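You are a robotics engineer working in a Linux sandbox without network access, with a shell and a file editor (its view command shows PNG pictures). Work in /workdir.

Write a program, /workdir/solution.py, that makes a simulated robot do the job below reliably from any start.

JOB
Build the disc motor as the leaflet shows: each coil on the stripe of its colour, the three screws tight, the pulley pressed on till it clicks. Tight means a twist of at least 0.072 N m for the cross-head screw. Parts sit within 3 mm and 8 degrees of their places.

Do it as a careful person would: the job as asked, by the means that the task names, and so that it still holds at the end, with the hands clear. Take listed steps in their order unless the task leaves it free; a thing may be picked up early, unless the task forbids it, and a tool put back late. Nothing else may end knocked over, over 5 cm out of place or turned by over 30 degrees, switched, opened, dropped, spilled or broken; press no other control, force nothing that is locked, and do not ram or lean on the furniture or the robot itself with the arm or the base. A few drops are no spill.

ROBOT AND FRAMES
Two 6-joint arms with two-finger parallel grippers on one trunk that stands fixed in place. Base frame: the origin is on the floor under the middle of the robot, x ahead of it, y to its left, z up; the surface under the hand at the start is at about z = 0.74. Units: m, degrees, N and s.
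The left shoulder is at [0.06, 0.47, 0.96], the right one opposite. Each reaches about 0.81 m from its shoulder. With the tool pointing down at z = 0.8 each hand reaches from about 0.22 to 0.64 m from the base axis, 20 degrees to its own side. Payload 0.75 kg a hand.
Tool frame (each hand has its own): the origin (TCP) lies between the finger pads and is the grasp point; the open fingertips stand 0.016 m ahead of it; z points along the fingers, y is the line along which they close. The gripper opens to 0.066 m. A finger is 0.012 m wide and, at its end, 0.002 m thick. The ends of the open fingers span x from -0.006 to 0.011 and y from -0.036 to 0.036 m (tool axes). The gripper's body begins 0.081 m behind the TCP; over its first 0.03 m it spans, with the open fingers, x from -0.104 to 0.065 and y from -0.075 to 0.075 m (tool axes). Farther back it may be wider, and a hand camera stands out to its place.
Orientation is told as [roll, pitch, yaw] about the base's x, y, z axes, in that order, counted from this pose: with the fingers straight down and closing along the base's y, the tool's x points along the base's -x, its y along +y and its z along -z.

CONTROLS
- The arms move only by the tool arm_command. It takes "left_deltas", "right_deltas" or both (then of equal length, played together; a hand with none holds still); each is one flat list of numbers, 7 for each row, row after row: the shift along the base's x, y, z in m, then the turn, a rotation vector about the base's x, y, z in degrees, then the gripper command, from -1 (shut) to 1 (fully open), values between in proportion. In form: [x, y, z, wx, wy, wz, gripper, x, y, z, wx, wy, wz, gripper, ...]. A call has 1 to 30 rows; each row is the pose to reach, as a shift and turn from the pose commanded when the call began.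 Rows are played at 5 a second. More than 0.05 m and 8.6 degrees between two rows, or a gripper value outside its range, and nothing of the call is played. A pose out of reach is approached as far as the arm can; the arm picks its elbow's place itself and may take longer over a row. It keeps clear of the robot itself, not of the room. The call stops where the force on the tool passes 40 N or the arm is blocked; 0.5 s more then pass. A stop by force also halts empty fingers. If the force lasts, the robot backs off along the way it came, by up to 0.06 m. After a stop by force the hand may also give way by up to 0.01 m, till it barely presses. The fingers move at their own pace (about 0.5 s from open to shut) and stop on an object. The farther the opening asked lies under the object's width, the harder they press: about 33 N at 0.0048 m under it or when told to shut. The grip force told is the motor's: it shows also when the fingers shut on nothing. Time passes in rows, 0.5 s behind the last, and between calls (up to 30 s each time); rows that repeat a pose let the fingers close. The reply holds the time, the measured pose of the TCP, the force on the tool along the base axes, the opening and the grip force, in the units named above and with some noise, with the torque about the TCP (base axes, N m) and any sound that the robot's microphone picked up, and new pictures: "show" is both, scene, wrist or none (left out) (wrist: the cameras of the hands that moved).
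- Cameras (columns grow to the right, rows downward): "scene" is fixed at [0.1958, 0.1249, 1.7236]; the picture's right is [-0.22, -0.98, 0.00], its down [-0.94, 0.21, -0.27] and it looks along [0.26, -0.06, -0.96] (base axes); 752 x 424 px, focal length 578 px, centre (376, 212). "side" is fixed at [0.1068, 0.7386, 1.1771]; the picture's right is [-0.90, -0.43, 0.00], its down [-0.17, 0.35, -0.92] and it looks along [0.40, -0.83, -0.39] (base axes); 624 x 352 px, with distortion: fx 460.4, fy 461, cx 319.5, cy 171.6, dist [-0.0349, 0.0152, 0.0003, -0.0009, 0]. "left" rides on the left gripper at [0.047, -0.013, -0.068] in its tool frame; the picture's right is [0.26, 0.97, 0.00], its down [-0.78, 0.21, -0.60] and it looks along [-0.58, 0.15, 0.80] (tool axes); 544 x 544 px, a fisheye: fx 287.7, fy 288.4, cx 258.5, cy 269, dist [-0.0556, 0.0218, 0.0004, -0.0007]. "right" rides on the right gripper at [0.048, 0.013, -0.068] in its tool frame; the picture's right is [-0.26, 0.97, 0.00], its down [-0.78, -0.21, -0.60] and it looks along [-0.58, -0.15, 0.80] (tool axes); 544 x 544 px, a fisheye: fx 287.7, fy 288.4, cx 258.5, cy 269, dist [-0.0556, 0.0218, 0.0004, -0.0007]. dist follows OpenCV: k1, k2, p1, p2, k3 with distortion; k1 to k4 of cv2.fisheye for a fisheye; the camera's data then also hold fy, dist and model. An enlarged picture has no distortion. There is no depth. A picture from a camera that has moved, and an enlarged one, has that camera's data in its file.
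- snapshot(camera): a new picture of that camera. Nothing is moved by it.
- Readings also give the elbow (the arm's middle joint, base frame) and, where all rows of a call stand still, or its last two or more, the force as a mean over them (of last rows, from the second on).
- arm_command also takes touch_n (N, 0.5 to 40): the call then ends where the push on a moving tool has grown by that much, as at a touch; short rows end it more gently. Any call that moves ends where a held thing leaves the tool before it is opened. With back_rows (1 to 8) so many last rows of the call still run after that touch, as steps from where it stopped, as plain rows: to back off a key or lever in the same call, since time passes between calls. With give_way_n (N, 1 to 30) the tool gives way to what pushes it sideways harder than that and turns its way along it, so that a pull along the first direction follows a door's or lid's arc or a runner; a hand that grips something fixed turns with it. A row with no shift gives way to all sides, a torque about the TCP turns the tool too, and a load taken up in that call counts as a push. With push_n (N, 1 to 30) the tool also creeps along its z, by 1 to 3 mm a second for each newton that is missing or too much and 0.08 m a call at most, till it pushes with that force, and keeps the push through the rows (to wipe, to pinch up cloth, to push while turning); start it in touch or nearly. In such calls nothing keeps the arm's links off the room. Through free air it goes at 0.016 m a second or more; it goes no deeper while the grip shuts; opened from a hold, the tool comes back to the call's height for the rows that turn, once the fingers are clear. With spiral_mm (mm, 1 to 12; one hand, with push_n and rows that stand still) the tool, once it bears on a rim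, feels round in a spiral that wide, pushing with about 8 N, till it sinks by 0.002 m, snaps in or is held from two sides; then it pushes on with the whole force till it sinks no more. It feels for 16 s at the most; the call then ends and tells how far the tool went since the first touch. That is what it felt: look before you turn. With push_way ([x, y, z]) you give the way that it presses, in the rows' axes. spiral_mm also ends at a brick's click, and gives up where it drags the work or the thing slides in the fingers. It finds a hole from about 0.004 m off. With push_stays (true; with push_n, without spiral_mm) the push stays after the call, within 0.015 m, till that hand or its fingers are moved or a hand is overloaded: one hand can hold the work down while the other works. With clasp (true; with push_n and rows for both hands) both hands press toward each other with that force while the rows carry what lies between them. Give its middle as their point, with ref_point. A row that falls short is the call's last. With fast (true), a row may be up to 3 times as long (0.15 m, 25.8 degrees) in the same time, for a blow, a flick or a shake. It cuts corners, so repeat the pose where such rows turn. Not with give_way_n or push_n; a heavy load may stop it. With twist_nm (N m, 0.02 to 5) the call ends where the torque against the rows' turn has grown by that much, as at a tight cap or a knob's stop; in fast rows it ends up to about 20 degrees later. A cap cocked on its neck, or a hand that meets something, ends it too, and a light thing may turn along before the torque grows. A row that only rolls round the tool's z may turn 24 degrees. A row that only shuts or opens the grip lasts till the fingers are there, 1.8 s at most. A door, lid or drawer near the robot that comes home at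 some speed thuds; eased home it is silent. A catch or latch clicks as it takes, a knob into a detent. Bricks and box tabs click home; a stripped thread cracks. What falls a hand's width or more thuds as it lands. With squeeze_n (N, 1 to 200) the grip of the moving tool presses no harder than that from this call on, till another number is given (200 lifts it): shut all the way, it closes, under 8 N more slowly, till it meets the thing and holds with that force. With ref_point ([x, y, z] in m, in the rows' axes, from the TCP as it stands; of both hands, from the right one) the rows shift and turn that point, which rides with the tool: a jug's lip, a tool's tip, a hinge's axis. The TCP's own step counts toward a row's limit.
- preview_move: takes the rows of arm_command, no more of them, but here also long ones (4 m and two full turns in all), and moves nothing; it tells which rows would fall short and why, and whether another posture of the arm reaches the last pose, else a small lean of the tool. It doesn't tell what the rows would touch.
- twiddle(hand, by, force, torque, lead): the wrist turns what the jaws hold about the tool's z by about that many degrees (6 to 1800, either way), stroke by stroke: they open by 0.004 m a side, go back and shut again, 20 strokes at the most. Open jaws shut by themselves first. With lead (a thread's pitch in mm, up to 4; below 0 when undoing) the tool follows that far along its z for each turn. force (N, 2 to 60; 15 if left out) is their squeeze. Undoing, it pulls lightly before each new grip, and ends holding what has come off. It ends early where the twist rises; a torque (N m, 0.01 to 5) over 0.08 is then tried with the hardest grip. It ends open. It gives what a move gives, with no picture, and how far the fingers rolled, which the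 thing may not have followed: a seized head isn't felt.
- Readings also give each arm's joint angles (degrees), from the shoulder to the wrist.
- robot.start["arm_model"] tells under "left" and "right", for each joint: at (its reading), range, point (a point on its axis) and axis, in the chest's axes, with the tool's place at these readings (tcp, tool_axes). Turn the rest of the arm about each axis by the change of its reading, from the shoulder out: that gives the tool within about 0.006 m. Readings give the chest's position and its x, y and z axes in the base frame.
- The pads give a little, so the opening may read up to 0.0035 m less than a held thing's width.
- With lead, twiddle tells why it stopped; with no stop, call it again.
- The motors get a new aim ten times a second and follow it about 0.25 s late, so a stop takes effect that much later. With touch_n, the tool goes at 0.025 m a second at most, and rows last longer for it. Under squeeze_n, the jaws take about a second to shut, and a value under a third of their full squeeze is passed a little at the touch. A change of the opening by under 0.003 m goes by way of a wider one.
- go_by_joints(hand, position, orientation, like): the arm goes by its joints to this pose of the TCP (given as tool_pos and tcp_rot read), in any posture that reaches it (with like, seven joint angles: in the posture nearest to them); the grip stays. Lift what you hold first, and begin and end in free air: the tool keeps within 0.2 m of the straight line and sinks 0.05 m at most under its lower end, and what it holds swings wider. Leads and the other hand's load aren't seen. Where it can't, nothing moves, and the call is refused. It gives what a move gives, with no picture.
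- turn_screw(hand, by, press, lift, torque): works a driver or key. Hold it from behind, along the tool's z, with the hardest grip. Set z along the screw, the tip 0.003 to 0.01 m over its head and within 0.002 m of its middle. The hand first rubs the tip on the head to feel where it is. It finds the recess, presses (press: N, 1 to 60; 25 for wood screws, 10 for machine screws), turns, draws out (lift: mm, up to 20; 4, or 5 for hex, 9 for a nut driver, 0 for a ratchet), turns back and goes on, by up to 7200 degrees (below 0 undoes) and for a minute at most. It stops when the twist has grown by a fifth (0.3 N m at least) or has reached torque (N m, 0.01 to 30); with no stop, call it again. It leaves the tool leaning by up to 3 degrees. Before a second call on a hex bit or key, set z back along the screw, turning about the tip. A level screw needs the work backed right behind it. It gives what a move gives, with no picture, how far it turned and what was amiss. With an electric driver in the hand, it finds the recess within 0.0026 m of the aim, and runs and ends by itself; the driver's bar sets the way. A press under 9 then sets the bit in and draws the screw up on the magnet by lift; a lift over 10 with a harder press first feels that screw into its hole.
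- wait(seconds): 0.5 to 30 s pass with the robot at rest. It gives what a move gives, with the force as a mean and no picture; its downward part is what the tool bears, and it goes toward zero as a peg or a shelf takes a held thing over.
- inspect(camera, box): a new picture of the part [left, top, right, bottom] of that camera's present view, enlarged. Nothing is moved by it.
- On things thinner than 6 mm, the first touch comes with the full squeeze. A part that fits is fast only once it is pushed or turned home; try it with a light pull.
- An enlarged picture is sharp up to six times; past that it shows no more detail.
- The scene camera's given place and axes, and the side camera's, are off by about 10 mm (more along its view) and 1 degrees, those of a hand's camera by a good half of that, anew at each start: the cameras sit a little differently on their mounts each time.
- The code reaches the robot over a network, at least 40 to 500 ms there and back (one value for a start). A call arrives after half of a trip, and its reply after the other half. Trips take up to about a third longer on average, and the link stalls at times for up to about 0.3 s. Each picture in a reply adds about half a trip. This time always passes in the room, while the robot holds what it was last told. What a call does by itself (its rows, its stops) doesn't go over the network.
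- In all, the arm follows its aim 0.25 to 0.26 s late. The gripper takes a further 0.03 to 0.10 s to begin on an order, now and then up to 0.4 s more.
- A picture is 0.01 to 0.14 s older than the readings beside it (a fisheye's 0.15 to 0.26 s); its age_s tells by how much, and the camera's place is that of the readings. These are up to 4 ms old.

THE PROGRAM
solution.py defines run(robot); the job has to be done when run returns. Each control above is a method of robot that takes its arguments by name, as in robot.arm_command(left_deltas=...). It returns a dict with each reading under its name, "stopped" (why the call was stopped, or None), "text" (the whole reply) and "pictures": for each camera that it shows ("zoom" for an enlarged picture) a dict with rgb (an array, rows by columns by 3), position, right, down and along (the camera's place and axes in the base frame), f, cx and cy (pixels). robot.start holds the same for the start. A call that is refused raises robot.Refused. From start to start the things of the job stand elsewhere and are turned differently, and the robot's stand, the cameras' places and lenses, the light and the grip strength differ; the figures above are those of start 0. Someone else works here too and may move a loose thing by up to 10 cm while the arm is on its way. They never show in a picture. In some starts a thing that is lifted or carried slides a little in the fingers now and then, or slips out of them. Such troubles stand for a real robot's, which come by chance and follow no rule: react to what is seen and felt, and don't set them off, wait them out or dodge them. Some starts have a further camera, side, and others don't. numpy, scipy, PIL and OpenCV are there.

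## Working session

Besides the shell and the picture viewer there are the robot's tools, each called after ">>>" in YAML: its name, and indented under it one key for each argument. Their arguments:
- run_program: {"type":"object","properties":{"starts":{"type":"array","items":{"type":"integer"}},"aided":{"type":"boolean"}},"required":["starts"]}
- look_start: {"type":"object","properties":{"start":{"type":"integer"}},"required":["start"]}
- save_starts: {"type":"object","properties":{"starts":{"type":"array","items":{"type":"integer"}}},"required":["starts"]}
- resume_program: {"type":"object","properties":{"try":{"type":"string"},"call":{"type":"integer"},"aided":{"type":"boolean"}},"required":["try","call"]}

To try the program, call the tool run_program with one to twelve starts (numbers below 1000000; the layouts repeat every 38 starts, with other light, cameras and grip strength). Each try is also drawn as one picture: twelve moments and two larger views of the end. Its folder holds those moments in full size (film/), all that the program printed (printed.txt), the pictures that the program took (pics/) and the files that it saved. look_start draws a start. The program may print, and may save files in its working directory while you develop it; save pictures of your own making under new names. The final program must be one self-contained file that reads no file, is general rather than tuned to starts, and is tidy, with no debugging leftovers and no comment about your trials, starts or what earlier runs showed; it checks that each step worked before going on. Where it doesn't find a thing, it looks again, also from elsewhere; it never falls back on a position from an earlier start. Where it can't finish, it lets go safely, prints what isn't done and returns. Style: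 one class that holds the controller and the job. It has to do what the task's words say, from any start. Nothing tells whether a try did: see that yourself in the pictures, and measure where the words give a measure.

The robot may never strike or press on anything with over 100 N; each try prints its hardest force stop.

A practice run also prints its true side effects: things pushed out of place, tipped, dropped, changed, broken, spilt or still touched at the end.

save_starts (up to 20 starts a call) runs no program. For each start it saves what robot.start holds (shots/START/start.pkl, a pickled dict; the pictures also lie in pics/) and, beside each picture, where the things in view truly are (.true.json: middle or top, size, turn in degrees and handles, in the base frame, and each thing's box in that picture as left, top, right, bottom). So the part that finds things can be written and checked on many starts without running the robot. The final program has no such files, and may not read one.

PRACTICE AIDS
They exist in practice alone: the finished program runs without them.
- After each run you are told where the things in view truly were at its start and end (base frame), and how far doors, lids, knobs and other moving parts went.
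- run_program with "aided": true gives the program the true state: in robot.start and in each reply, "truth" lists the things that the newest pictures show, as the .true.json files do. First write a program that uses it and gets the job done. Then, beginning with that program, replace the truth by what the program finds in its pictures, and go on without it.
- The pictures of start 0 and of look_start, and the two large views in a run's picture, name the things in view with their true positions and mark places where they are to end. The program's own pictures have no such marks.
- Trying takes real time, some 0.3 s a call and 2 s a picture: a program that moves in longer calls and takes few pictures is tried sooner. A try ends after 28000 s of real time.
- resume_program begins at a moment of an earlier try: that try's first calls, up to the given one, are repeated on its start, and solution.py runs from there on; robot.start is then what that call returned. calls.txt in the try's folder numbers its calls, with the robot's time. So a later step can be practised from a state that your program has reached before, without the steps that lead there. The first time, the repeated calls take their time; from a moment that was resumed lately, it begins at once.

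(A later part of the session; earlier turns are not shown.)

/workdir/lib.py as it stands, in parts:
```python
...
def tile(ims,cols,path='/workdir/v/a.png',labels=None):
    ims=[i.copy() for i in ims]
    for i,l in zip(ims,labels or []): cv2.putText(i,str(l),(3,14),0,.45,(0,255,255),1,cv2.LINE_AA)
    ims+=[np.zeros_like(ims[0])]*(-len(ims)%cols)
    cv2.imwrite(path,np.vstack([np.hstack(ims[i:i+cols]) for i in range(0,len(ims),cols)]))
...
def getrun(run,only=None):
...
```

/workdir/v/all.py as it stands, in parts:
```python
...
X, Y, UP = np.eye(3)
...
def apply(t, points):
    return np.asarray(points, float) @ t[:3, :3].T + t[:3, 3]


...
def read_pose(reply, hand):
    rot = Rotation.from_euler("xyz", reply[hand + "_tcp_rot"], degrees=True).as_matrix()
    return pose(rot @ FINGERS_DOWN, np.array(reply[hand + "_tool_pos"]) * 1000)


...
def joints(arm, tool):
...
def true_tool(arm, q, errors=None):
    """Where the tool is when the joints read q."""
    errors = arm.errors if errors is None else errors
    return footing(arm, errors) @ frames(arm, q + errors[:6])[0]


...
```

View /workdir/v/a.png

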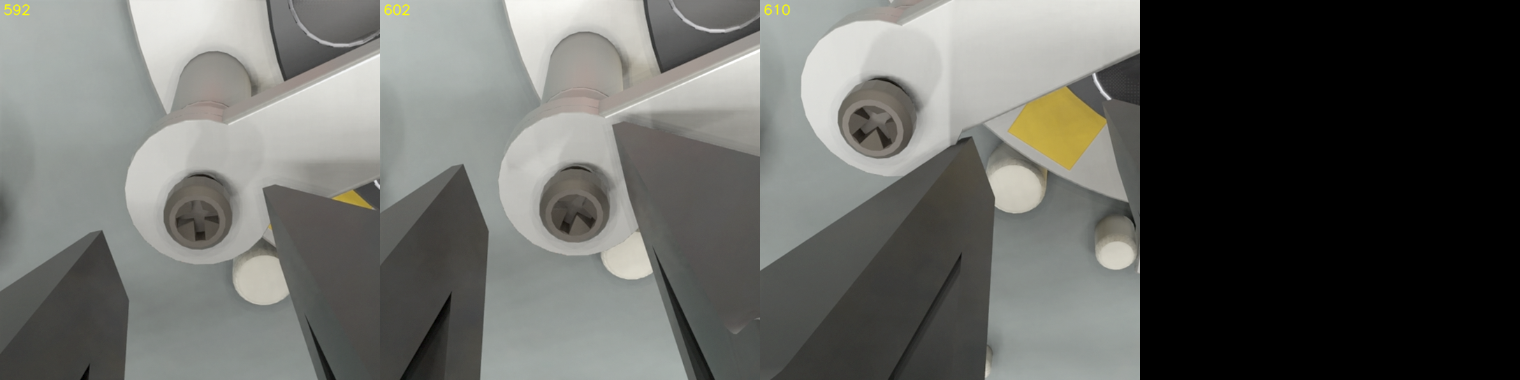

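```bash
cd /workdir && cat > v/r1.py <<'EOF'
exec(open('/workdir/lib.py').read())
run=sys.argv[1]; a,b=int(sys.argv[2]),int(sys.argv[3])
L=getrun(run,[1])
for n,name,k,r,aims in L.calls[a-1:b]:
    if name not in('arm_command','go_by_joints'): print(n,name); continue
    h=k.get('hand') or ('left' if 'left_deltas' in k else 'right'); i=h=='left'; arm=L.arms[i]
    q=joints(arm,read_pose(r,h)); T=true_tool(arm,q); nxt=L.calls[n][4][i]
    print(n,'axis',apply(T,UP*16).round(1),'q',np.degrees(q).round(1),'aim',np.degrees(joints(arm,nxt)).round(1),'told',r[h+'_joint angles'],'gap %.1f'%(r[h+'_finger_gap']*1000),r[h+'_wrist_force'])
EOF
python3 v/r1.py 034_start27 614 650 | cut -c1-220; python3 v/r1.py 034_start28 595 609 | cut -c1-220
```

```text
614 inspect
615 axis [ 455.9 -165.1  818.5] q [  38.2  -44.6   72.7   -0.7   59.5 -149.4] aim [  38.2  -45.8   72.6   -0.7   59.3 -149.3] told [38.1, 34.2, 0.0, 83.9, -0.8, 59.5, -149.5] gap 19.5 [-5.5, -4.2, -1.7]
616 axis [ 455.8 -165.4  818.4] q [ 38.2 -44.6  72.7  -0.8  59.4 -11.3] aim [ 38.2 -45.8  72.4  -0.7  59.4 -10.7] told [38.2, 34.2, 0.0, 83.9, -0.9, 59.6, -11.3] gap 7.5 [1.5, 2.1, -0.2]
617 axis [ 455.6 -165.2  818.3] q [ 38.2 -44.5  72.7  -0.7  59.6 127.4] aim [ 38.2 -45.8  72.4  -0.7  59.4 127.7] told [38.1, 34.2, 0.0, 83.9, -0.7, 59.5, 127.4] gap 7.6 [0.2, 0.3, -0.2]
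618 axis [ 455.7 -165.3  818.1] q [ 38.2 -44.5  72.7  -0.7  59.5 150.4] aim [ 38.2 -45.8  72.4  -0.7  59.4 150.7] told [38.1, 34.2, 0.0, 84.0, -0.7, 59.4, 150.3] gap 7.6 [4.1, 2.8, 0.5]
619 axis [ 455.7 -165.   818.6] q [ 38.1 -44.6  72.6  -0.6  59.6  12.5] aim [ 38.2 -45.7  72.3  -0.7  59.5  12. ] told [38.1, 34.2, 0.0, 83.9, -0.6, 59.6, 12.5] gap 18.9 [0.2, 0.0, 0.7]
620 axis [ 455.9 -165.3  818.7] q [  38.2  -44.6   72.6   -0.7   59.6 -126.1] aim [  38.2  -45.7   72.3   -0.7   59.5 -126.4] told [38.2, 34.2, 0.0, 83.9, -0.8, 59.6, -126.1] gap 18.9 [-2.8, -4.0, -1.3]
621 axis [ 456.2 -165.1  819. ] q [  38.2  -44.5   72.5   -0.8   59.6 -149.2] aim [  38.2  -45.7   72.3   -0.7   59.5 -149.3] told [38.2, 34.2, 0.0, 83.8, -0.8, 59.6, -149.3] gap 18.9 [-1.8, -0.2, -0.6]
622 inspect
623 axis [ 455.9 -165.9  818.8] q [ 38.2 -44.6  72.7  -1.   59.6 -10.9] aim [ 38.2 -45.7  72.2  -0.8  59.6 -10.7] told [38.2, 34.2, 0.0, 83.9, -1.0, 59.7, -10.9] gap 7.9 [-3.3, -2.4, 0.4]
624 axis [ 455.5 -164.7  818.8] q [ 38.2 -44.5  72.6  -0.7  59.7 127. ] aim [ 38.2 -45.7  72.2  -0.8  59.6 127.7] told [38.2, 34.2, 0.0, 83.9, -0.7, 59.6, 126.9] gap 7.9 [0.4, 0.0, -2.2]
625 axis [ 455.8 -164.8  818.7] q [ 38.2 -44.6  72.6  -0.7  59.5 150.1] aim [ 38.2 -45.7  72.2  -0.8  59.6 150.7] told [38.2, 34.2, 0.0, 83.9, -0.7, 59.5, 150.1] gap 7.9 [7.1, 5.8, -0.1]
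626 axis [ 455.1 -164.1  818.8] q [ 38.3 -44.6  72.7  -0.6  59.5  12.4] aim [ 38.2 -45.7  72.3  -0.7  59.5  12. ] told [38.3, 34.2, 0.0, 83.9, -0.6, 59.5, 12.3] gap 19.1 [-2.0, -1.6, -1.3]
627 axis [ 456.  -164.7  819. ] q [  38.2  -44.6   72.6   -0.8   59.5 -125.9] aim [  38.2  -45.7   72.3   -0.7   59.5 -126.4] told [38.2, 34.2, 0.0, 83.9, -0.8, 59.4, -126.0] gap 19.1 [1.1, 1.6, -0.8]
628 axis [ 455.9 -164.4  819.1] q [  38.2  -44.6   72.7   -0.7   59.4 -149.2] aim [  38.2  -45.7   72.3   -0.7   59.5 -149.3] told [38.2, 34.1, 0.0, 83.9, -0.7, 59.4, -149.2] gap 19.1 [0.8, 0.2, -1.3]
629 inspect
630 axis [ 453.8 -165.9  817.1] q [  38.2  -44.6   73.1   -0.6   59.4 -149.3] aim [  38.2  -45.8   72.6   -0.7   59.3 -149.2] told [38.2, 34.1, 0.0, 84.3, -0.6, 59.4, -149.3] gap 19.1 [-0.8, 0.9, -2.2]
631 axis [ 456.  -164.8  817.4] q [ 38.2 -44.7  73.1  -0.9  58.8 -10.9] aim [ 38.2 -45.8  72.7  -0.6  59.4 -10.7] told [38.2, 34.1, 0.0, 84.3, -0.9, 58.8, -10.9] gap 7.5 [4.5, 3.3, -0.5]
632 axis [ 455.2 -168.1  816.9] q [ 37.9 -44.7  73.2  -0.7  59.3 127.4] aim [ 38.2 -45.8  72.7  -0.6  59.4 127.7] told [37.9, 34.2, 0.0, 84.3, -0.7, 59.4, 127.4] gap 7.5 [-3.0, -3.2, -0.2]
633 axis [ 454.5 -167.9  816.6] q [ 38.  -44.6  73.1  -0.7  59.5 150.4] aim [ 38.2 -45.8  72.7  -0.6  59.4 150.7] told [38.0, 34.2, 0.0, 84.4, -0.7, 59.4, 150.4] gap 7.5 [5.2, 2.9, 0.4]
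634 axis [ 453.9 -167.2  817.8] q [ 38.1 -44.7  73.   -0.7  59.7  12.6] aim [ 38.  -45.8  72.8  -0.7  59.5  12. ] told [38.1, 34.1, 0.0, 84.2, -0.7, 59.8, 12.5] gap 18.8 [-4.9, -5.0, -1.5]
635 axis [ 455.2 -166.9  817.7] q [  38.1  -44.7   73.    -0.8   59.4 -126.2] aim [  38.   -45.8   72.8   -0.7   59.5 -126.4] told [38.1, 34.1, 0.0, 84.2, -0.8, 59.4, -126.2] gap 18.8 [1.0, 1.7, -0.9]
636 axis [ 455.4 -166.6  817.7] q [  38.1  -44.6   73.    -0.8   59.4 -149.2] aim [  38.   -45.8   72.8   -0.7   59.5 -149.3] told [38.1, 34.1, 0.0, 84.2, -0.8, 59.3, -149.2] gap 18.8 [3.0, 3.4, 1.2]
637 inspect
638 axis [ 454.8 -166.4  817.6] q [ 38.2 -44.7  73.1  -0.9  59.3 -11.1] aim [ 38.1 -45.8  72.6  -0.8  59.3 -10.8] told [38.2, 34.1, 0.0, 84.2, -0.9, 59.4, -11.1] gap 7.8 [-1.9, -0.2, -2.8]
639 axis [ 454.9 -166.1  817.8] q [ 38.2 -44.6  72.9  -0.8  59.5 127.3] aim [ 38.1 -45.8  72.6  -0.8  59.3 127.7] told [38.2, 34.2, 0.0, 84.2, -0.8, 59.4, 127.3] gap 7.8 [-0.1, -0.7, -1.2]
640 axis [ 455.  -166.2  817.7] q [ 38.1 -44.6  72.9  -0.8  59.4 150.6] aim [ 38.1 -45.8  72.6  -0.8  59.3 150.6] told [38.2, 34.2, 0.0, 84.1, -0.8, 59.4, 150.5] gap 7.8 [2.7, 1.8, -1.3]
641 axis [ 455.  -166.7  817.8] q [ 38.2 -44.6  72.9  -1.   59.5  12.5] aim [ 38.2 -45.8  72.6  -0.8  59.4  12. ] told [38.2, 34.2, 0.0, 84.1, -0.9, 59.6, 12.3] gap 18.5 [1.4, 1.0, -1.9]
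642 axis [ 454.7 -166.3  818.1] q [  38.2  -44.6   72.9   -0.8   59.6 -126. ] aim [  38.2  -45.8   72.6   -0.8   59.4 -126.5] told [38.2, 34.1, 0.0, 84.1, -0.8, 59.6, -126.0] gap 18.5 [-2.2, -1.8, -1.6]
643 axis [ 455.5 -166.3  818.2] q [  38.2  -44.7   72.9   -0.9   59.4 -149. ] aim [  38.2  -45.8   72.6   -0.8   59.4 -149.4] told [38.2, 34.1, 0.0, 84.1, -1.0, 59.4, -149.0] gap 18.5 [1.4, 1.5, -1.6]
644 inspect
645 axis [ 455.5 -166.9  818.2] q [  38.2  -44.6   72.9   -1.1   59.5 -149. ] aim [  38.2  -45.6   72.6   -0.9   59.4 -149. ] told [38.2, 34.1, 0.0, 84.1, -1.1, 59.5, -149.0] gap 18.5 [-0.1, 0.6, 0.1]
646 axis [ 455.4 -166.8  817.1] q [  38.2  -44.5   72.8   -1.1   59.5 -149. ] aim [  38.2  -45.6   72.5   -1.1   59.5 -149. ] told [38.2, 34.2, 0.0, 84.1, -1.0, 59.5, -149.0] gap 18.5 [-2.3, -2.7, -1.1]
647 axis [ 455.  -166.7  817. ] q [ 38.2 -44.5  72.8  -1.2  59.6 -10.8] aim [ 38.2 -45.7  72.5  -1.1  59.5 -10.8] told [38.3, 34.3, 0.0, 84.1, -1.2, 59.6, -10.8] gap 7.9 [-0.7, -0.7, 0.0]
648 axis [ 455.3 -166.3  816.7] q [ 38.3 -44.5  72.9  -1.2  59.3 127.4] aim [ 38.2 -45.7  72.5  -1.1  59.5 127.7] told [38.3, 34.3, 0.0, 84.2, -1.1, 59.3, 127.3] gap 7.9 [3.9, 4.2, -0.1]
649 axis [ 455.3 -166.4  816.7] q [ 38.2 -44.5  72.9  -1.1  59.4 150.8] aim [ 38.2 -45.7  72.5  -1.1  59.5 150.6] told [38.3, 34.3, 0.0, 84.2, -1.1, 59.3, 150.7] gap 7.9 [-3.6, -2.9, 0.0]
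650 axis [ 455.3 -165.8  817.5] q [ 38.3 -44.6  72.9  -1.   59.3  12.2] aim [ 38.3 -45.6  72.5  -1.1  59.4  12. ] told [38.3, 34.3, 0.0, 84.1, -1.1, 59.3, 12.2] gap 19.2 [3.8, 2.9, 0.1]
595 axis [445.7 -19.9 819.8] q [  48.5  -21.4   28.1    3.    79.2 -148.4] aim [  48.5  -22.5   27.4    3.1   79.3 -148.4] told [48.5, 57.5, 0.0, 39.1, 3.0, 79.3, -148.3] gap 19.3 [8.3, 11.4, 1.2]
596 axis [445.2 -20.9 819.4] q [ 48.4 -21.5  28.3   3.   79.2 -10.2] aim [ 48.5 -22.7  27.5   3.   79.   -9.7] told [48.5, 57.4, 0.0, 39.4, 3.0, 79.4, -10.2] gap 7.5 [-6.7, -6.4, -0.2]
597 axis [445.3 -19.9 819. ] q [ 48.5 -21.6  28.5   2.9  78.8 128.4] aim [ 48.5 -22.7  27.5   3.   79.  128.7] told [48.5, 57.1, 0.0, 40.0, 3.0, 78.6, 128.4] gap 7.9 [-2.2, -1.9, 0.1]
598 axis [445.5 -19.8 819. ] q [ 48.5 -21.7  28.8   2.9  78.6 151.7] aim [ 48.5 -22.7  27.5   3.   79.  151.6] told [48.5, 57.0, 0.0, 40.1, 2.9, 78.5, 151.7] gap 7.7 [15.3, 18.4, 1.3]
599 axis [443.1 -19.3 817.3] q [ 48.7 -22.   29.7   3.   78.   13.6] aim [ 48.5 -23.   28.2   2.9  78.4  13. ] told [48.7, 56.9, 0.0, 40.7, 3.1, 78.1, 13.5] gap 19.1 [0.1, 0.5, -1.8]
600 axis [445.7 -17.8 825.3] q [  48.6  -22.    28.2    2.9   79.  -125. ] aim [  48.5  -23.    28.2    2.9   78.4 -125.4] told [48.7, 56.8, 0.0, 39.3, 2.8, 79.1, -125.0] gap 19.1 [-4.9, -6.1, 1.0]
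601 axis [445.8 -17.9 822.5] q [  48.6  -21.8   28.4    2.8   78.6 -148.3] aim [  48.5  -23.    28.2    2.9   78.4 -148.4] told [48.6, 56.9, 0.0, 39.8, 2.8, 78.5, -148.4] gap 19.1 [7.8, 9.1, 1.6]
602 inspect
603 axis [444.8 -19.4 817.7] q [  48.6  -21.3   28.2    2.8   79.  -148.4] aim [  48.6  -22.8   28.1    2.8   78.5 -148.3] told [48.6, 57.5, 0.0, 39.5, 2.8, 79.0, -148.4] gap 19.1 [-6.7, -8.1, -3.0]
604 axis [445.  -20.6 818.1] q [ 48.5 -21.7  29.    2.8  78.5 -10.4] aim [ 48.6 -22.6  27.6   2.8  78.9  -9.7] told [48.6, 57.2, 0.0, 40.0, 2.8, 78.8, -10.4] gap 8.1 [5.7, 6.6, -0.9]
605 axis [444.8 -20.9 817.6] q [ 48.6 -21.8  29.3   2.7  78.4 128. ] aim [ 48.6 -22.6  27.6   2.8  78.9 128.7] told [48.6, 57.0, 0.0, 40.5, 2.8, 78.3, 127.9] gap 8.1 [-3.6, -2.8, 0.0]
606 axis [444.7 -20.8 817.6] q [ 48.6 -21.9  29.4   2.8  78.3 151.3] aim [ 48.6 -22.6  27.6   2.8  78.9 151.7] told [48.6, 57.0, 0.0, 40.5, 2.8, 78.3, 151.2] gap 8.1 [-0.6, -0.1, 0.2]
607 axis [435.4 -21.  814.4] q [ 49.1 -22.   30.1   3.   79.1  14.3] aim [ 48.6 -23.2  28.9   2.8  78.2  13. ] told [49.2, 56.8, 0.0, 41.3, 3.1, 79.2, 14.3] gap 18.7 [-8.8, -9.5, 0.3]
608 axis [442.8 -28.1 812.7] q [  48.3  -22.    30.5    2.7   78.8 -124.8] aim [  48.6  -23.2   28.9    2.8   78.2 -125.4] told [48.3, 56.8, 0.0, 41.6, 2.7, 78.9, -124.8] gap 17.4 [-2.2, -3.3, 0.9]
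609 axis [447.2 -31.5 813.3] q [  47.8  -21.9   30.2    2.4   79.  -148.4] aim [  48.6  -23.2   28.9    2.8   78.2 -148.4] told [47.8, 56.8, 0.0, 41.6, 2.4, 78.9, -148.4] gap 17.8 [-12.6, -16.5, -1.4]
```

```bash
cd /workdir && cat > v/r2.py <<'EOF'
exec(open('/workdir/lib.py').read())
for s in range(26,38):
    L=getrun('034_start%d'%s,[1]); C=L.calls; seen={}
    for n,name,k,r,aims in C[3:-4]:
        if name!='arm_command': continue
        h='left' if 'left_deltas' in k else 'right'; i=h=='left'; arm=L.arms[i]
        Q=[np.degrees(joints(arm,read_pose(C[m][3],h))) if 'right_tool_pos' in C[m][3] else None for m in (n-2,n-1,n,n+1)]
        if any(q is None for q in Q): continue
        if Q[0][5]>140 and 0<Q[1][5]<25 and Q[2][5]<-110 and r[h+'_finger_gap']>0.015:
            A=[np.degrees(joints(arm,C[m+1][4][i])) for m in (n-2,n-1,n,n+1)]
            z=[apply(true_tool(arm,np.radians(q)),UP*16)[2] for q in Q]
            key=(h,int(Q[0][2]/8)); seen[key]=seen.get(key,0)+1
            if seen[key]<=4: print(s,n,h[0],'elb %.0f'%Q[0][2],'z',np.round(z,1),'elb-aim',np.round([q[2]-a[2] for q,a in zip(Q,A)],1),'sh-aim',np.round([q[1]-a[1] for q,a in zip(Q,A)],1),'pitch-aim',np.round([q[4]-a[4] for q,a in zip(Q,A)],1))
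EOF
python3 v/r2.py
```

```text
26 565 r elb 30 z [817.6 817.7 817.7 817.7] elb-aim [0.4 0.8 0.8 0.8] sh-aim [1.4 1.2 1.2 1.2] pitch-aim [-0.1 -0.3 -0.2 -0.1]
26 572 r elb 30 z [818.  817.7 818.  820.1] elb-aim [0.3 0.7 0.6 0.3] sh-aim [1.4 1.3 1.3 1.3] pitch-aim [ 0.3 -0.3 -0.2  0.2]
26 580 r elb 30 z [817.4 814.7 814.6 814.9] elb-aim [0.6 0.9 1.1 0.7] sh-aim [1.3 1.4 1.3 1.5] pitch-aim [-0.1  0.8  1.1  1. ]
27 422 r elb 33 z [818.7 820.6 818.1 816.6] elb-aim [0.7 0.4 0.6 1. ] sh-aim [1.2 1.2 1.3 1.3] pitch-aim [-0.   0.  -0.2 -0.4]
27 429 r elb 34 z [816.5 816.6 816.3 817.3] elb-aim [1.  0.8 1.  0.6] sh-aim [1.  1.1 1.1 1.2] pitch-aim [-0.3 -0.1 -0.3 -0. ]
27 436 r elb 34 z [816.7 816.1 816.9 815.9] elb-aim [0.9 0.9 0.6 0.9] sh-aim [1.2 1.2 1.2 1.2] pitch-aim [-0.3 -0.4  0.  -0.3]
27 443 r elb 35 z [816.2 816.7 817.7 817.7] elb-aim [0.6 1.  0.6 0.6] sh-aim [1.2 1.  1.1 1.1] pitch-aim [ 0.  -0.3 -0.1 -0. ]
27 535 r elb 51 z [818.1 819.5 818.7 818.9] elb-aim [0.4 0.3 0.4 0.3] sh-aim [1.3 1.2 1.3 1.3] pitch-aim [0.1 0.1 0.  0.3]
27 543 r elb 50 z [818.1 818.3 818.5 819. ] elb-aim [0.3 0.6 0.4 0.4] sh-aim [1.3 1.2 1.3 1.2] pitch-aim [0.2 0.  0.1 0.2]
27 552 r elb 51 z [817.5 818.9 818.  818.1] elb-aim [0.4 0.3 0.6 0.4] sh-aim [1.3 1.2 1.2 1.3] pitch-aim [ 0.1  0.2 -0.1  0.2]
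27 561 r elb 51 z [817.5 817.7 817.6 817.7] elb-aim [0.5 0.5 0.4 0.5] sh-aim [1.3 1.3 1.3 1.3] pitch-aim [ 0.1 -0.2 -0.  -0.1]
27 619 r elb 73 z [818.1 818.6 818.7 819. ] elb-aim [0.3 0.3 0.3 0.2] sh-aim [1.2 1.2 1.1 1.2] pitch-aim [0.1 0.1 0.1 0.2]
27 626 r elb 73 z [818.7 818.8 819.  819.1] elb-aim [0.4 0.4 0.3 0.4] sh-aim [1.2 1.1 1.2 1.1] pitch-aim [-0.1 -0.   0.  -0.1]
27 634 r elb 73 z [816.6 817.8 817.7 817.7] elb-aim [0.4 0.3 0.3 0.2] sh-aim [1.2 1.1 1.1 1.1] pitch-aim [ 0.1  0.3 -0.1 -0.1]
27 641 r elb 73 z [817.7 817.8 818.1 818.2] elb-aim [0.3 0.4 0.3 0.3] sh-aim [1.2 1.2 1.2 1.1] pitch-aim [0.1 0.1 0.2 0. ]
28 599 r elb 29 z [819.  817.3 825.3 822.5] elb-aim [ 1.3  1.4 -0.   0.2] sh-aim [1.  1.  1.  1.1] pitch-aim [-0.5 -0.5  0.5  0.2]
28 607 r elb 29 z [817.6 814.4 812.7 813.3] elb-aim [1.8 1.2 1.6 1.4] sh-aim [0.7 1.2 1.2 1.3] pitch-aim [-0.6  0.9  0.7  0.9]
29 595 r elb 49 z [817.9 819.  818.9 818.7] elb-aim [0.7 0.5 0.5 0.5] sh-aim [1.2 1.1 1.1 1.1] pitch-aim [-0.1  0.  -0.2 -0.1]
29 604 r elb 49 z [819.1 818.1 819.6 819.8] elb-aim [0.7 0.7 0.5 0.5] sh-aim [1.1 1.2 1.2 1.2] pitch-aim [ 0.  -0.2  0.3  0.1]
29 612 r elb 49 z [816.9 817.1 817.2 817.4] elb-aim [0.6 0.5 0.7 0.5] sh-aim [1.2 1.2 1.1 1.2] pitch-aim [-0.  -0.1 -0.1  0. ]
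29 619 r elb 49 z [817.3 817.8 818.  817. ] elb-aim [0.6 0.5 0.6 0.7] sh-aim [1.2 1.2 1.1 1.2] pitch-aim [ 0.  -0.1  0.2 -0.1]
30 590 l elb 40 z [817.5 820.  819.1 819.3] elb-aim [0.5 0.1 0.2 0.3] sh-aim [1.3 1.3 1.3 1.3] pitch-aim [0.2 0.3 0.1 0.1]
30 597 l elb 40 z [819.3 819.1 820.6 820.6] elb-aim [0.4 0.7 0.2 0.3] sh-aim [1.4 1.2 1.3 1.3] pitch-aim [0.1 0.1 0.2 0.1]
30 605 l elb 40 z [816.1 818.4 818.7 816.8] elb-aim [0.4 0.3 0.3 0.5] sh-aim [1.4 1.2 1.2 1.3] pitch-aim [ 0.1  0.4  0.  -0.1]
30 612 l elb 40 z [816.7 816.9 817.6 817.7] elb-aim [0.4 0.5 0.4 0.4] sh-aim [1.4 1.3 1.3 1.3] pitch-aim [ 0.  -0.1 -0.1 -0.1]
30 620 l elb 40 z [816.1 817.  817.7 817.8] elb-aim [0.3 0.6 0.2 0.1] sh-aim [1.4 1.2 1.3 1.4] pitch-aim [ 0.2 -0.  -0.   0.1]
30 630 l elb 40 z [817.7 820.2 819.9 819.3] elb-aim [0.4 0.2 0.2 0.2] sh-aim [1.4 1.2 1.3 1.3] pitch-aim [-0.   0.3 -0.   0.1]
30 959 l elb 6 z [832.6 823.7 829.2 840.8] elb-aim [ 3.8  3.1  1.4 -1.1] sh-aim [-0.3  1.   1.3  1.5] pitch-aim [-1.7 -1.5 -0.5  0.9]
30 970 l elb 5 z [842.2 837.1 842.7 850.6] elb-aim [ 3.3  3.2 -0.  -3. ] sh-aim [-0.8  0.6  1.7  2.5] pitch-aim [-1.3 -1.4  0.2  2. ]
30 987 l elb 4 z [845.1 852.1 848.2 844.7] elb-aim [3.3 0.2 0.4 0.9] sh-aim [0.1 0.8 1.1 1.2] pitch-aim [-1.5  0.1  0.1 -0.2]
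30 997 l elb 3 z [842.6 844.1 845.1 848.9] elb-aim [ 0.8  2.5  1.1 -1.8] sh-aim [0.3 0.3 0.9 2.1] pitch-aim [-0.2 -1.  -0.2  1.4]
30 1088 r elb 48 z [817.  818.7 818.2 818.2] elb-aim [0.4 0.3 0.4 0.4] sh-aim [1.3 1.1 1.1 1.1] pitch-aim [ 0.4  0.1 -0.  -0. ]
30 1097 r elb 48 z [818.6 818.8 819.6 819.6] elb-aim [0.4 0.4 0.2 0.3] sh-aim [1.2 1.2 1.2 1.2] pitch-aim [0.2 0.1 0.2 0.1]
30 1106 r elb 48 z [817.1 817.8 818.  817.9] elb-aim [0.4 0.5 0.3 0.4] sh-aim [1.3 1.2 1.2 1.2] pitch-aim [ 0.2  0.   0.  -0.1]
30 1115 r elb 48 z [817.  817.6 818.2 818.3] elb-aim [0.5 0.5 0.2 0.3] sh-aim [1.3 1.2 1.2 1.2] pitch-aim [-0.1  0.1  0.2  0.1]
30 1123 r elb 48 z [816.9 817.1 817.2 817.2] elb-aim [0.6 0.5 0.4 0.3] sh-aim [1.2 1.2 1.3 1.3] pitch-aim [-0.  -0.2 -0.   0.2]
30 1133 r elb 47 z [817.2 817.3 817.4 817.5] elb-aim [0.4 0.5 0.4 0.4] sh-aim [1.2 1.2 1.3 1.2] pitch-aim [ 0.1 -0.2  0.1  0.1]
30 1144 r elb 49 z [817.3 819.2 819.5 819.2] elb-aim [0.4 0.2 0.1 0.3] sh-aim [1.2 1.2 1.2 1.1] pitch-aim [ 0.1  0.3  0.4 -0. ]
32 585 r elb 30 z [819.1 819.5 820.4 819.5] elb-aim [0.5 0.6 0.4 0.5] sh-aim [1.3 1.2 1.3 1.3] pitch-aim [ 0.   0.1 -0.1  0.1]
32 592 r elb 30 z [819.1 818.9 821.8 819.6] elb-aim [0.7 0.8 0.1 0.6] sh-aim [1.3 1.1 1.3 1.2] pitch-aim [-0.   0.6  0.2 -0.1]
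32 601 r elb 30 z [816.9 814.4 819.2 819.1] elb-aim [0.8 1.1 0.6 0.8] sh-aim [1.1 1.2 1.  0.9] pitch-aim [0.1 0.8 0.7 0.2]
33 580 r elb 52 z [816.8 819.  817.1 816.6] elb-aim [0.6 0.1 0.6 0.8] sh-aim [1.1 1.1 1.1 1.1] pitch-aim [-0.4  0.6 -0.2 -0.6]
33 587 r elb 53 z [817.1 820.5 816.5 816.1] elb-aim [ 0.4 -0.1  0.9  1. ] sh-aim [1.2 1.1 1.  1.1] pitch-aim [-0.2  0.6 -0.6 -0.7]
33 596 r elb 55 z [817.9 819.4 819.  819.1] elb-aim [1.  0.2 0.5 0.6] sh-aim [0.7 1.2 1.1 1. ] pitch-aim [ 0.1  0.4 -0.7 -0.7]
33 609 r elb 49 z [816.8 820.  817.1 816.9] elb-aim [1.2 0.1 0.6 0.9] sh-aim [0.8 1.1 1.1 1. ] pitch-aim [-0.4  0.8 -0.4 -0.5]
33 716 r elb 56 z [817.7 817.9 818.  818.1] elb-aim [0.6 0.5 0.3 0.3] sh-aim [1.2 1.2 1.3 1.3] pitch-aim [-0.1  0.   0.1  0.1]
33 794 r elb 82 z [819.4 819.6 820.2 820.3] elb-aim [0.5 0.5 0.3 0.3] sh-aim [1. 1. 1. 1.] pitch-aim [0.2 0.1 0.2 0.3]
33 802 r elb 82 z [819.4 819.8 819.9 820.2] elb-aim [0.4 0.5 0.4 0.4] sh-aim [1. 1. 1. 1.] pitch-aim [ 0.1  0.2  0.1 -0.2]
33 810 r elb 82 z [819.2 819.8 820.  819.7] elb-aim [0.5 0.5 0.4 0.4] sh-aim [1. 1. 1. 1.] pitch-aim [ 0.   0.1  0.2 -0.3]
33 818 r elb 82 z [817.6 818.1 818.6 818.6] elb-aim [0.5 0.5 0.3 0.3] sh-aim [1.1 0.9 1.  1. ] pitch-aim [ 0.  -0.   0.2  0.2]
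34 706 r elb 26 z [819.4 824.5 823.7 821.3] elb-aim [ 0.4 -0.1 -0.3  0.4] sh-aim [1.5 1.3 1.4 1.3] pitch-aim [0.1 0.2 0.5 0.1]
34 715 r elb 24 z [820.1 824.5 821.9 818.8] elb-aim [ 0.2 -0.2 -0.1  0.4] sh-aim [1.7 1.4 1.6 1.6] pitch-aim [ 0.4  0.5  0.2 -0.1]
34 724 r elb 21 z [824.8 829.9 832.5 833.2] elb-aim [-0.2 -0.1 -0.5 -1.4] sh-aim [1.7 1.2 1.2 1.6] pitch-aim [0.3 0.6 0.4 1.3]
34 732 r elb 26 z [818.6 822.4 826.2 820.6] elb-aim [ 0.2 -0.3 -1.1  0.1] sh-aim [1.5 1.4 1.5 1.4] pitch-aim [0.1 0.2 0.9 0.3]
34 740 r elb 25 z [817.5 823.4 823.7 824.2] elb-aim [ 0.  -0.2 -0.3 -0.6] sh-aim [1.6 1.2 1.2 1.3] pitch-aim [0.5 0.5 0.7 0.6]
34 749 r elb 24 z [819.6 824.2 820.7 819.5] elb-aim [ 0.4 -0.5 -0.1  0.2] sh-aim [1.2 1.4 1.6 1.5] pitch-aim [0.2 0.7 0.4 0. ]
34 758 r elb 23 z [817.3 821.2 819.4 818.9] elb-aim [-0.6 -0.  -0.  -0.3] sh-aim [1.8 1.2 1.4 1.6] pitch-aim [1.1 0.2 0.3 0.3]
34 768 r elb 22 z [817.2 820.1 824.7 824.2] elb-aim [ 0.3  0.2 -0.6 -0.7] sh-aim [1.4 1.2 1.2 1.3] pitch-aim [0.2 0.4 0.8 0.7]
34 1367 l elb 33 z [819.7 816.3 820.3 817. ] elb-aim [1.5 1.8 0.9 1.6] sh-aim [0.8 1.  1.  1. ] pitch-aim [-0.4 -0.9 -0.1 -0.5]
34 1395 r elb 61 z [821.7 822.4 822.1 822.5] elb-aim [0.5 0.3 0.4 0.4] sh-aim [1.2 1.2 1.2 1.1] pitch-aim [ 0.2  0.3 -0.1  0.1]
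34 1404 r elb 60 z [818.9 819.5 819.1 819.5] elb-aim [0.3 0.4 0.5 0.5] sh-aim [1.3 1.2 1.1 1.1] pitch-aim [0.2 0.1 0.3 0.2]
34 1412 r elb 59 z [816.8 816.6 816.8 817.1] elb-aim [0.5 0.7 0.6 0.5] sh-aim [1.2 1.1 1.1 1.1] pitch-aim [ 0.  -0.3 -0.   0.2]
34 1419 r elb 59 z [816.8 817.3 817.4 817.6] elb-aim [0.4 0.5 0.4 0.4] sh-aim [1.3 1.1 1.2 1.1] pitch-aim [0.2 0.1 0.1 0.1]
35 543 r elb 30 z [818.3 822.5 820.1 819.6] elb-aim [0.2 0.1 0.2 0.4] sh-aim [1.4 1.2 1.4 1.3] pitch-aim [ 0.2  0.3 -0.  -0.1]
35 551 r elb 30 z [817.3 819.2 818.2 819.2] elb-aim [0.4 0.1 0.3 0.2] sh-aim [1.4 1.4 1.4 1.4] pitch-aim [0.2 0.1 0.  0.1]
35 559 r elb 30 z [817.3 817.3 818.3 821.4] elb-aim [ 0.3  0.5  0.3 -0.3] sh-aim [1.4 1.4 1.4 1.4] pitch-aim [ 0.2 -0.3  0.2  0.5]
35 567 r elb 28 z [818.  818.7 817.1 817.9] elb-aim [0.4 0.5 0.7 0.5] sh-aim [1.4 1.3 1.3 1.4] pitch-aim [ 0.1 -0.1 -0.1 -0. ]
35 659 r elb 60 z [817.4 817.5 817.6 817.6] elb-aim [0.6 0.5 0.5 0.4] sh-aim [1.2 1.2 1.2 1.2] pitch-aim [-0.  -0.2 -0.2 -0.1]
35 667 r elb 60 z [817.1 817.2 817.7 817.6] elb-aim [0.5 0.6 0.5 0.5] sh-aim [1.3 1.1 1.1 1.1] pitch-aim [ 0.  -0.   0.1 -0.1]
35 675 r elb 60 z [817.1 816.5 816.7 816.8] elb-aim [0.5 0.6 0.6 0.5] sh-aim [1.2 1.2 1.2 1.2] pitch-aim [-0.2 -0.4 -0.2 -0.1]
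35 682 r elb 61 z [816.4 816.8 816.9 817. ] elb-aim [0.5 0.5 0.5 0.5] sh-aim [1.2 1.1 1.1 1.1] pitch-aim [-0.2  0.  -0.2 -0.2]
36 385 r elb 33 z [818.2 819.5 818.1 819.3] elb-aim [0.8 0.3 0.4 0.4] sh-aim [1.2 1.3 1.4 1.3] pitch-aim [-0.1  0.2 -0.   0.1]
36 393 r elb 32 z [819.6 820.9 820.9 820.4] elb-aim [0.5 0.4 0.4 0.4] sh-aim [1.3 1.3 1.3 1.3] pitch-aim [ 0.1 -0.   0.1 -0.2]
36 402 r elb 33 z [816.4 816.8 816.6 816.5] elb-aim [0.5 0.6 0.7 0.7] sh-aim [1.4 1.2 1.2 1.2] pitch-aim [-0.1 -0.2 -0.3 -0.2]
36 410 r elb 33 z [816.8 816.9 818.3 817.6] elb-aim [0.5 0.5 0.1 0.6] sh-aim [1.3 1.3 1.4 1.2] pitch-aim [ 0.3 -0.   0.3 -0.2]
36 518 r elb 46 z [817.4 817.7 817.8 817.9] elb-aim [0.4 0.5 0.4 0.4] sh-aim [1.3 1.2 1.3 1.3] pitch-aim [0.  0.1 0.2 0.2]
36 525 r elb 46 z [818.  818.1 818.3 818.6] elb-aim [0.5 0.5 0.5 0.6] sh-aim [1.3 1.2 1.2 1.2] pitch-aim [ 0.   0.1 -0.1 -0.2]
36 533 r elb 47 z [816.5 816.7 816.9 817.1] elb-aim [0.5 0.6 0.5 0.6] sh-aim [1.2 1.2 1.2 1.2] pitch-aim [-0.1 -0.1  0.1  0. ]
36 540 r elb 47 z [816.9 817.6 817.  816.8] elb-aim [0.4 0.4 0.5 0.5] sh-aim [1.3 1.3 1.2 1.2] pitch-aim [-0.   0.1  0.1 -0.3]
37 564 r elb 35 z [817.4 818.1 816.8 818.4] elb-aim [0.8 0.7 0.8 0.7] sh-aim [1.3 1.2 1.3 1.2] pitch-aim [-0.2 -0.  -0.4 -0. ]
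37 571 r elb 35 z [819.  819.9 818.  818.2] elb-aim [0.6 0.5 0.8 0.9] sh-aim [1.2 1.2 1.3 1.2] pitch-aim [ 0.   0.1 -0.4 -0.2]
37 578 r elb 36 z [818.1 818.1 816.6 816.4] elb-aim [1.  0.4 0.9 1.3] sh-aim [1.1 1.4 1.3 1.1] pitch-aim [-0.5  0.1 -0.3 -0.6]
37 586 r elb 37 z [817.6 817.8 814.4 813.9] elb-aim [1.  0.6 1.1 1.4] sh-aim [1.1 1.3 1.4 1.3] pitch-aim [ 0.1 -0.   0.5  0.6]
```

```bash
cd /workdir && for s in 27 30 33 34 35; do echo == $s; awk '/ cross /{n=NR} {l[NR]=$0} END{for(i=n;i<=n+26&&i<=NR;i++)print l[i]}' runs/034_start$s/notes.txt | grep -v settle | cut -c1-150; done
```

```text
== 27
731 t1426  cross 28.04 29.77 []
733 t1434  hold 0.74 460 [ 0.18  0.08 -0.02 -0.01  0.01 -0.03]
734 t1434  work 0.8 0.78 147 [ 1.56  0.98  0.04  0.65  0.37 -0.03]
736 t1438  over [2.15 0.78 4.96] [ 0.08 -0.11 -0.31]
737 t1440    dip [-1.18 -0.37 -1.59] [-3.5 -1.4 -1.6]
738 t1441    dip [-2.18 -1.25 -4.66] [ 1.3  0.2 -0.8]
739 t1443    low [-0.66  0.09 31.93] [ 1.6  1.4 -4.1]
740 t1444    low [-0.25 -0.01 26.03] [-0.7 -0.8 -4.8]
741 t1445    low [-0.26 -0.36 20.27] [ 1.   1.8 -1.1]
742 t1447    low [ 1.24 -0.99 15.93] [ 2.9  2.1 -2.4]
743 t1449    low [ 0.83 -0.57 10.62] [-1.5 -1.5 -2. ]
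744 t1449  hold 0.68 459 [-0.44 -0.07  0.46  0.21 -0.62  0.52]
744 t1449  in 10.34 1.99 0.75
748 t1456 CHECKPOINT 
748 t1456 PLAN bearing right 1.06 [-65. 116.  11.] tilt 0 w 30 [ 53. -22.  41.   2.  64. -23.] [ 40. -37.  58.  -0.  62.  -2.] the upper bearing
750 t1463 examine 2 bearing right 0.76 243 [0.78 0.19 0.97] [ 0. -0.  1.]
752 t1467  at grip [-0.5  -0.37 -0.7 ] [-0.08  0.12 -0.15]
753 t1469  gap 28.1 30 32.8
754 t1471  gap 28.0 30
755 t1471  hold 0.75 579 [ 0.61 -0.11 -0.11  1.17  0.31 -0.08]
757 t1478  hold 0.79 579 [-0.11  0.05 -0.05 -0.04 -0.05  0.11]
758 t1478  work 0.66 0.59 553 [ 1.17  0.21  0.3  -0.16 -0.42 -0.77]
761 t1484  over [0.91 0.68 4.98] [ 0.1  -0.18 -0.13]
== 30
1212 t2106  cross 17.34 27.54 []
1214 t2125  hold 0.68 499 [ 0.47  0.18 -0.26  0.22 -0.06  0.21]
1215 t2125  work 0.3 0.0 0 [-4.31  0.39 -1.75  0.87  0.34 -0.21]
1215 t2125  work 0.31 0.0 0 [-7.3   2.45 -7.07  2.12  3.72  0.44]
1217 t2129  over [2.87 0.9  6.05] [-0.12 -0.5  -0.16]
1218 t2130    dip [2.57 0.81 5.04] [ 2.3  0.1 10.8]
1219 t2131    dip [2.47 0.83 5.13] [-2.  -1.7 15.4]
1221 t2132  hold 0.67 521 [-0.   -0.25 -0.21  0.04  0.28  0.03]
1222 t2132  work 0.29 0.0 0 [-3.38  0.07 -3.45  0.79  0.58 -0.52]
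1222 t2132  work 0.3 0.0 0 [ -7.12   2.46 -13.01   2.19   6.33   0.14]
1226 t2137  over [2.12 0.96 6.28] [-0.46 -0.03  0.18]
1227 t2138    dip [2.19 0.75 6.28] [ 7.8  3.  12.6]
1228 t2140    dip [1.85 0.74 6.28] [ 5.8  2.  16.7]
1230 t2141  hold 0.67 514 [ 0.09  0.12 -0.11 -0.08  0.28 -0.07]
1231 t2141  work 0.29 0.0 0 [-3.81  0.14 -3.62  0.58  0.64 -0.46]
1231 t2141  work 0.29 0.0 0 [ -7.77   2.78 -11.6    2.45   6.12   0.26]
1232 t2143  over [2.23 1.43 5.65] [ 0.09 -0.28 -0.21]
1233 t2144    dip [1.44 1.32 5.45] [ 1.9 -0.3 13.3]
1234 t2145    dip [0.27 1.12 5.45] [ 3.3  1.7 13.7]
1236 t2146  hold 0.66 521 [ 0.63  0.03 -0.65  0.06  1.64  0.1 ]
1237 t2146  work 0.28 0.0 0 [-3.46  0.05 -2.77  0.75  0.54 -0.48]
1237 t2146  work 0.29 0.0 0 [-5.17  0.8  -7.95  1.28  3.74 -0.25]
== 33
924 t1680  cross 40.74 28.92 []
926 t1690  hold 0.67 478 [ 0.08  0.11 -0.13  0.39 -0.12  0.52]
927 t1690  work 0.71 0.7 272 [ 1.09 -0.16  0.42  0.19  0.08  0.05]
930 t1694  over [1.88 1.53 3.7 ] [ 0.01  0.06 -0.4 ]
931 t1696    dip [-0.09  0.46 -2.14] [-0.2  1.1  1. ]
932 t1697    dip [-0.39  0.45 -4.33] [ 1.2  1.8 -2.5]
933 t1698    low [ 1.15  0.74 33.56] [ 1.2  0.4 -0.8]
934 t1700    low [ 0.62  0.07 28.27] [ 0.3 -1.3 -1.5]
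935 t1701    low [-0.09 -0.88 22.6 ] [ 0.1  0.3 -1.8]
936 t1702    low [ 0.92  0.06 16.97] [ 0.4 -0.2 -2.1]
937 t1703    low [ 0.39 -0.44 11.77] [-0.3 -0.4 -4.3]
938 t1703  hold 0.59 477 [-0.38 -0.18  0.38  0.05 -0.92 -0.01]
938 t1703  in 11.57 1.77 0.7
942 t1709 CHECKPOINT 
942 t1709 PLAN bearing right 0.46 [-65. 115.  12.] tilt 0 w 30 [ 59. -24.  45.  -3.  69. -65.] [ 45. -39.  62.  -3.  66. -16.] the upper bearing
944 t1716 examine 2 bearing right 0.72 245 [ 0.53 -0.34 -0.02] [ 0. -0.  1.]
945 t1719  at grip [0.72 0.53 0.9 ] [-0.23  0.02 -0.09]
946 t1720  gap 29.0 30 33.0
947 t1722  gap 29.0 30
948 t1722  hold 0.74 602 [ 0.55  0.16 -0.92  0.38  0.09  0.04]
950 t1732  hold 0.8 600 [ 0.19 -0.28  0.04  0.35  0.04 -0.01]
951 t1732  work 0.65 0.58 556 [ 1.51 -0.99 -0.14 -0.36 -0.19 -0.35]
954 t1736  over [0.81 0.76 5.15] [ 0.   -0.22  0.05]
== 34
1666 t3067  cross -13.86 30.31 []
1668 t3082  hold 0.75 464 [-0.15 -0.02 -0.1   0.23 -0.09  0.25]
1669 t3082  work 0.55 0.78 207 [-1.45 -2.48  0.95  0.03 -0.54  1.16]
1676 t3092  over [1.12 1.27 5.07] [-0.19  0.87 -2.04]
1677 t3094    dip [-1.2  -0.2  -0.61] [-3.5 -2.5  0.7]
1678 t3095    dip [-0.93 -0.13 -0.69] [-4.1 -3.1  1.9]
1680 t3097  hold 0.74 458 [ 0.27  0.22 -0.   -0.24  0.62 -0.24]
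1681 t3097  work 0.57 0.77 172 [-1.11 -2.31  0.71  0.22 -0.76  1.11]
1688 t3108  over [1.25 2.55 6.2 ] [ 0.26  0.28 -1.15]
1689 t3109    dip [-0.34  1.11  0.89] [-1.  -1.5  1.6]
1690 t3110    dip [0.18 1.21 0.8 ] [-4.5 -3.8  7.2]
1692 t3112  hold 0.73 463 [ 0.36  0.11 -0.04 -0.06  0.42 -0.14]
1693 t3112  work 0.61 0.77 173 [-1.24 -1.82  0.4   0.26 -0.42  1.45]
== 35
776 t1482  cross -13.82 32.5 []
778 t1490  hold 0.74 513 [-0.03  0.19  0.08  0.16  0.01  0.55]
779 t1490  work 0.68 0.72 184 [ 3.49  0.26 -1.16  0.16 -0.14 -0.27]
783 t1496  over [3.01 0.31 4.57] [-0.23 -0.43 -0.16]
784 t1497    dip [ 0.09 -0.37 -2.51] [-1.1  0.6 -2. ]
785 t1499    low [-0.6  -0.16 34.74] [-1.1  0.3 -1.5]
786 t1500    low [ 1.28 -0.36 30.06] [-2.5 -0.2 -2.1]
787 t1501    low [ 0.02 -0.58 23.86] [-0.9 -1.3 -3.5]
788 t1503    low [ 0.18 -0.49 17.77] [ 1.4  0.6 -1. ]
789 t1504    low [-0.05 -0.58 10.99] [-1.7  0.7 -3.3]
790 t1504  hold 0.62 509 [-0.07 -0.04  0.1  -0.19 -0.04 -0.06]
790 t1504  in 10.94 0.46 2.62
794 t1510 CHECKPOINT 
794 t1510 PLAN bearing right 3.73 [-65. 115.  12.] tilt 0 w 30 [ 59. -18.  35. -10.  58.  28.] [ 47. -36.  57.  -8.  53.  18.] the upper bearing
796 t1520 examine 2 bearing right 0.82 244 [ 4.4  -0.51  0.6 ] [-0. -0.  1.]
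799 t1525  at grip [-0.5  -0.38  0.03] [ 0.07  0.13 -0.23]
800 t1526  gap 28.5 30 27.7
801 t1528  gap 28.5 30
802 t1528  hold 0.87 566 [-0.16 -0.01 -2.67 -1.09  0.23  0.25]
804 t1533  hold 0.87 568 [-0.11  0.12 -0.02 -0.14 -0.08 -0.08]
805 t1533  work 0.48 0.61 605 [ 4.53 -0.78  0.32 -0.14  0.04 -0.82]
```

```bash
cd /workdir && cat > v/r3.py <<'EOF'
exec(open('/workdir/lib.py').read())
ims=[];labs=[]
for s,ns in ((27,(733,734)),(30,(1214,1215)),(34,(1668,1669)),(35,(778,779))):
    L=getrun('034_start%d'%s,list(ns))
    for v in L.views: ims.append(cv2.resize(((v.raw[...,::-1]/255.)**.7*255).astype('u1'),(380,380))); labs.append('%d %d'%(s,v.n))
tile(ims,4,labels=labs)
EOF
python3 v/r3.py; cat runs/034_start30/printed.txt | tail -12; cat runs/034_start34/printed.txt | tail
```

```text
Setback: the right arm doesn't get where it should
Setback: the right arm doesn't get where it should
Setback: the right arm doesn't get where it should
Setback: the right arm doesn't get where it should
Setback: the right arm doesn't get where it should
Setback: the right arm doesn't get where it should
Setback: the right arm doesn't get where it should
Setback: the right arm doesn't get where it should
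Setback: the right arm doesn't get where it should
Setback: the right arm doesn't get where it should
RuntimeError: too many setbacks
real 5595 cpu 205 robot 2397 calls 1438
Setback: the screw at 120 degrees can't be made out
Setback: the screwdriver won't go into its holder
real 7945 cpu 288 robot 3534 calls 2002
```

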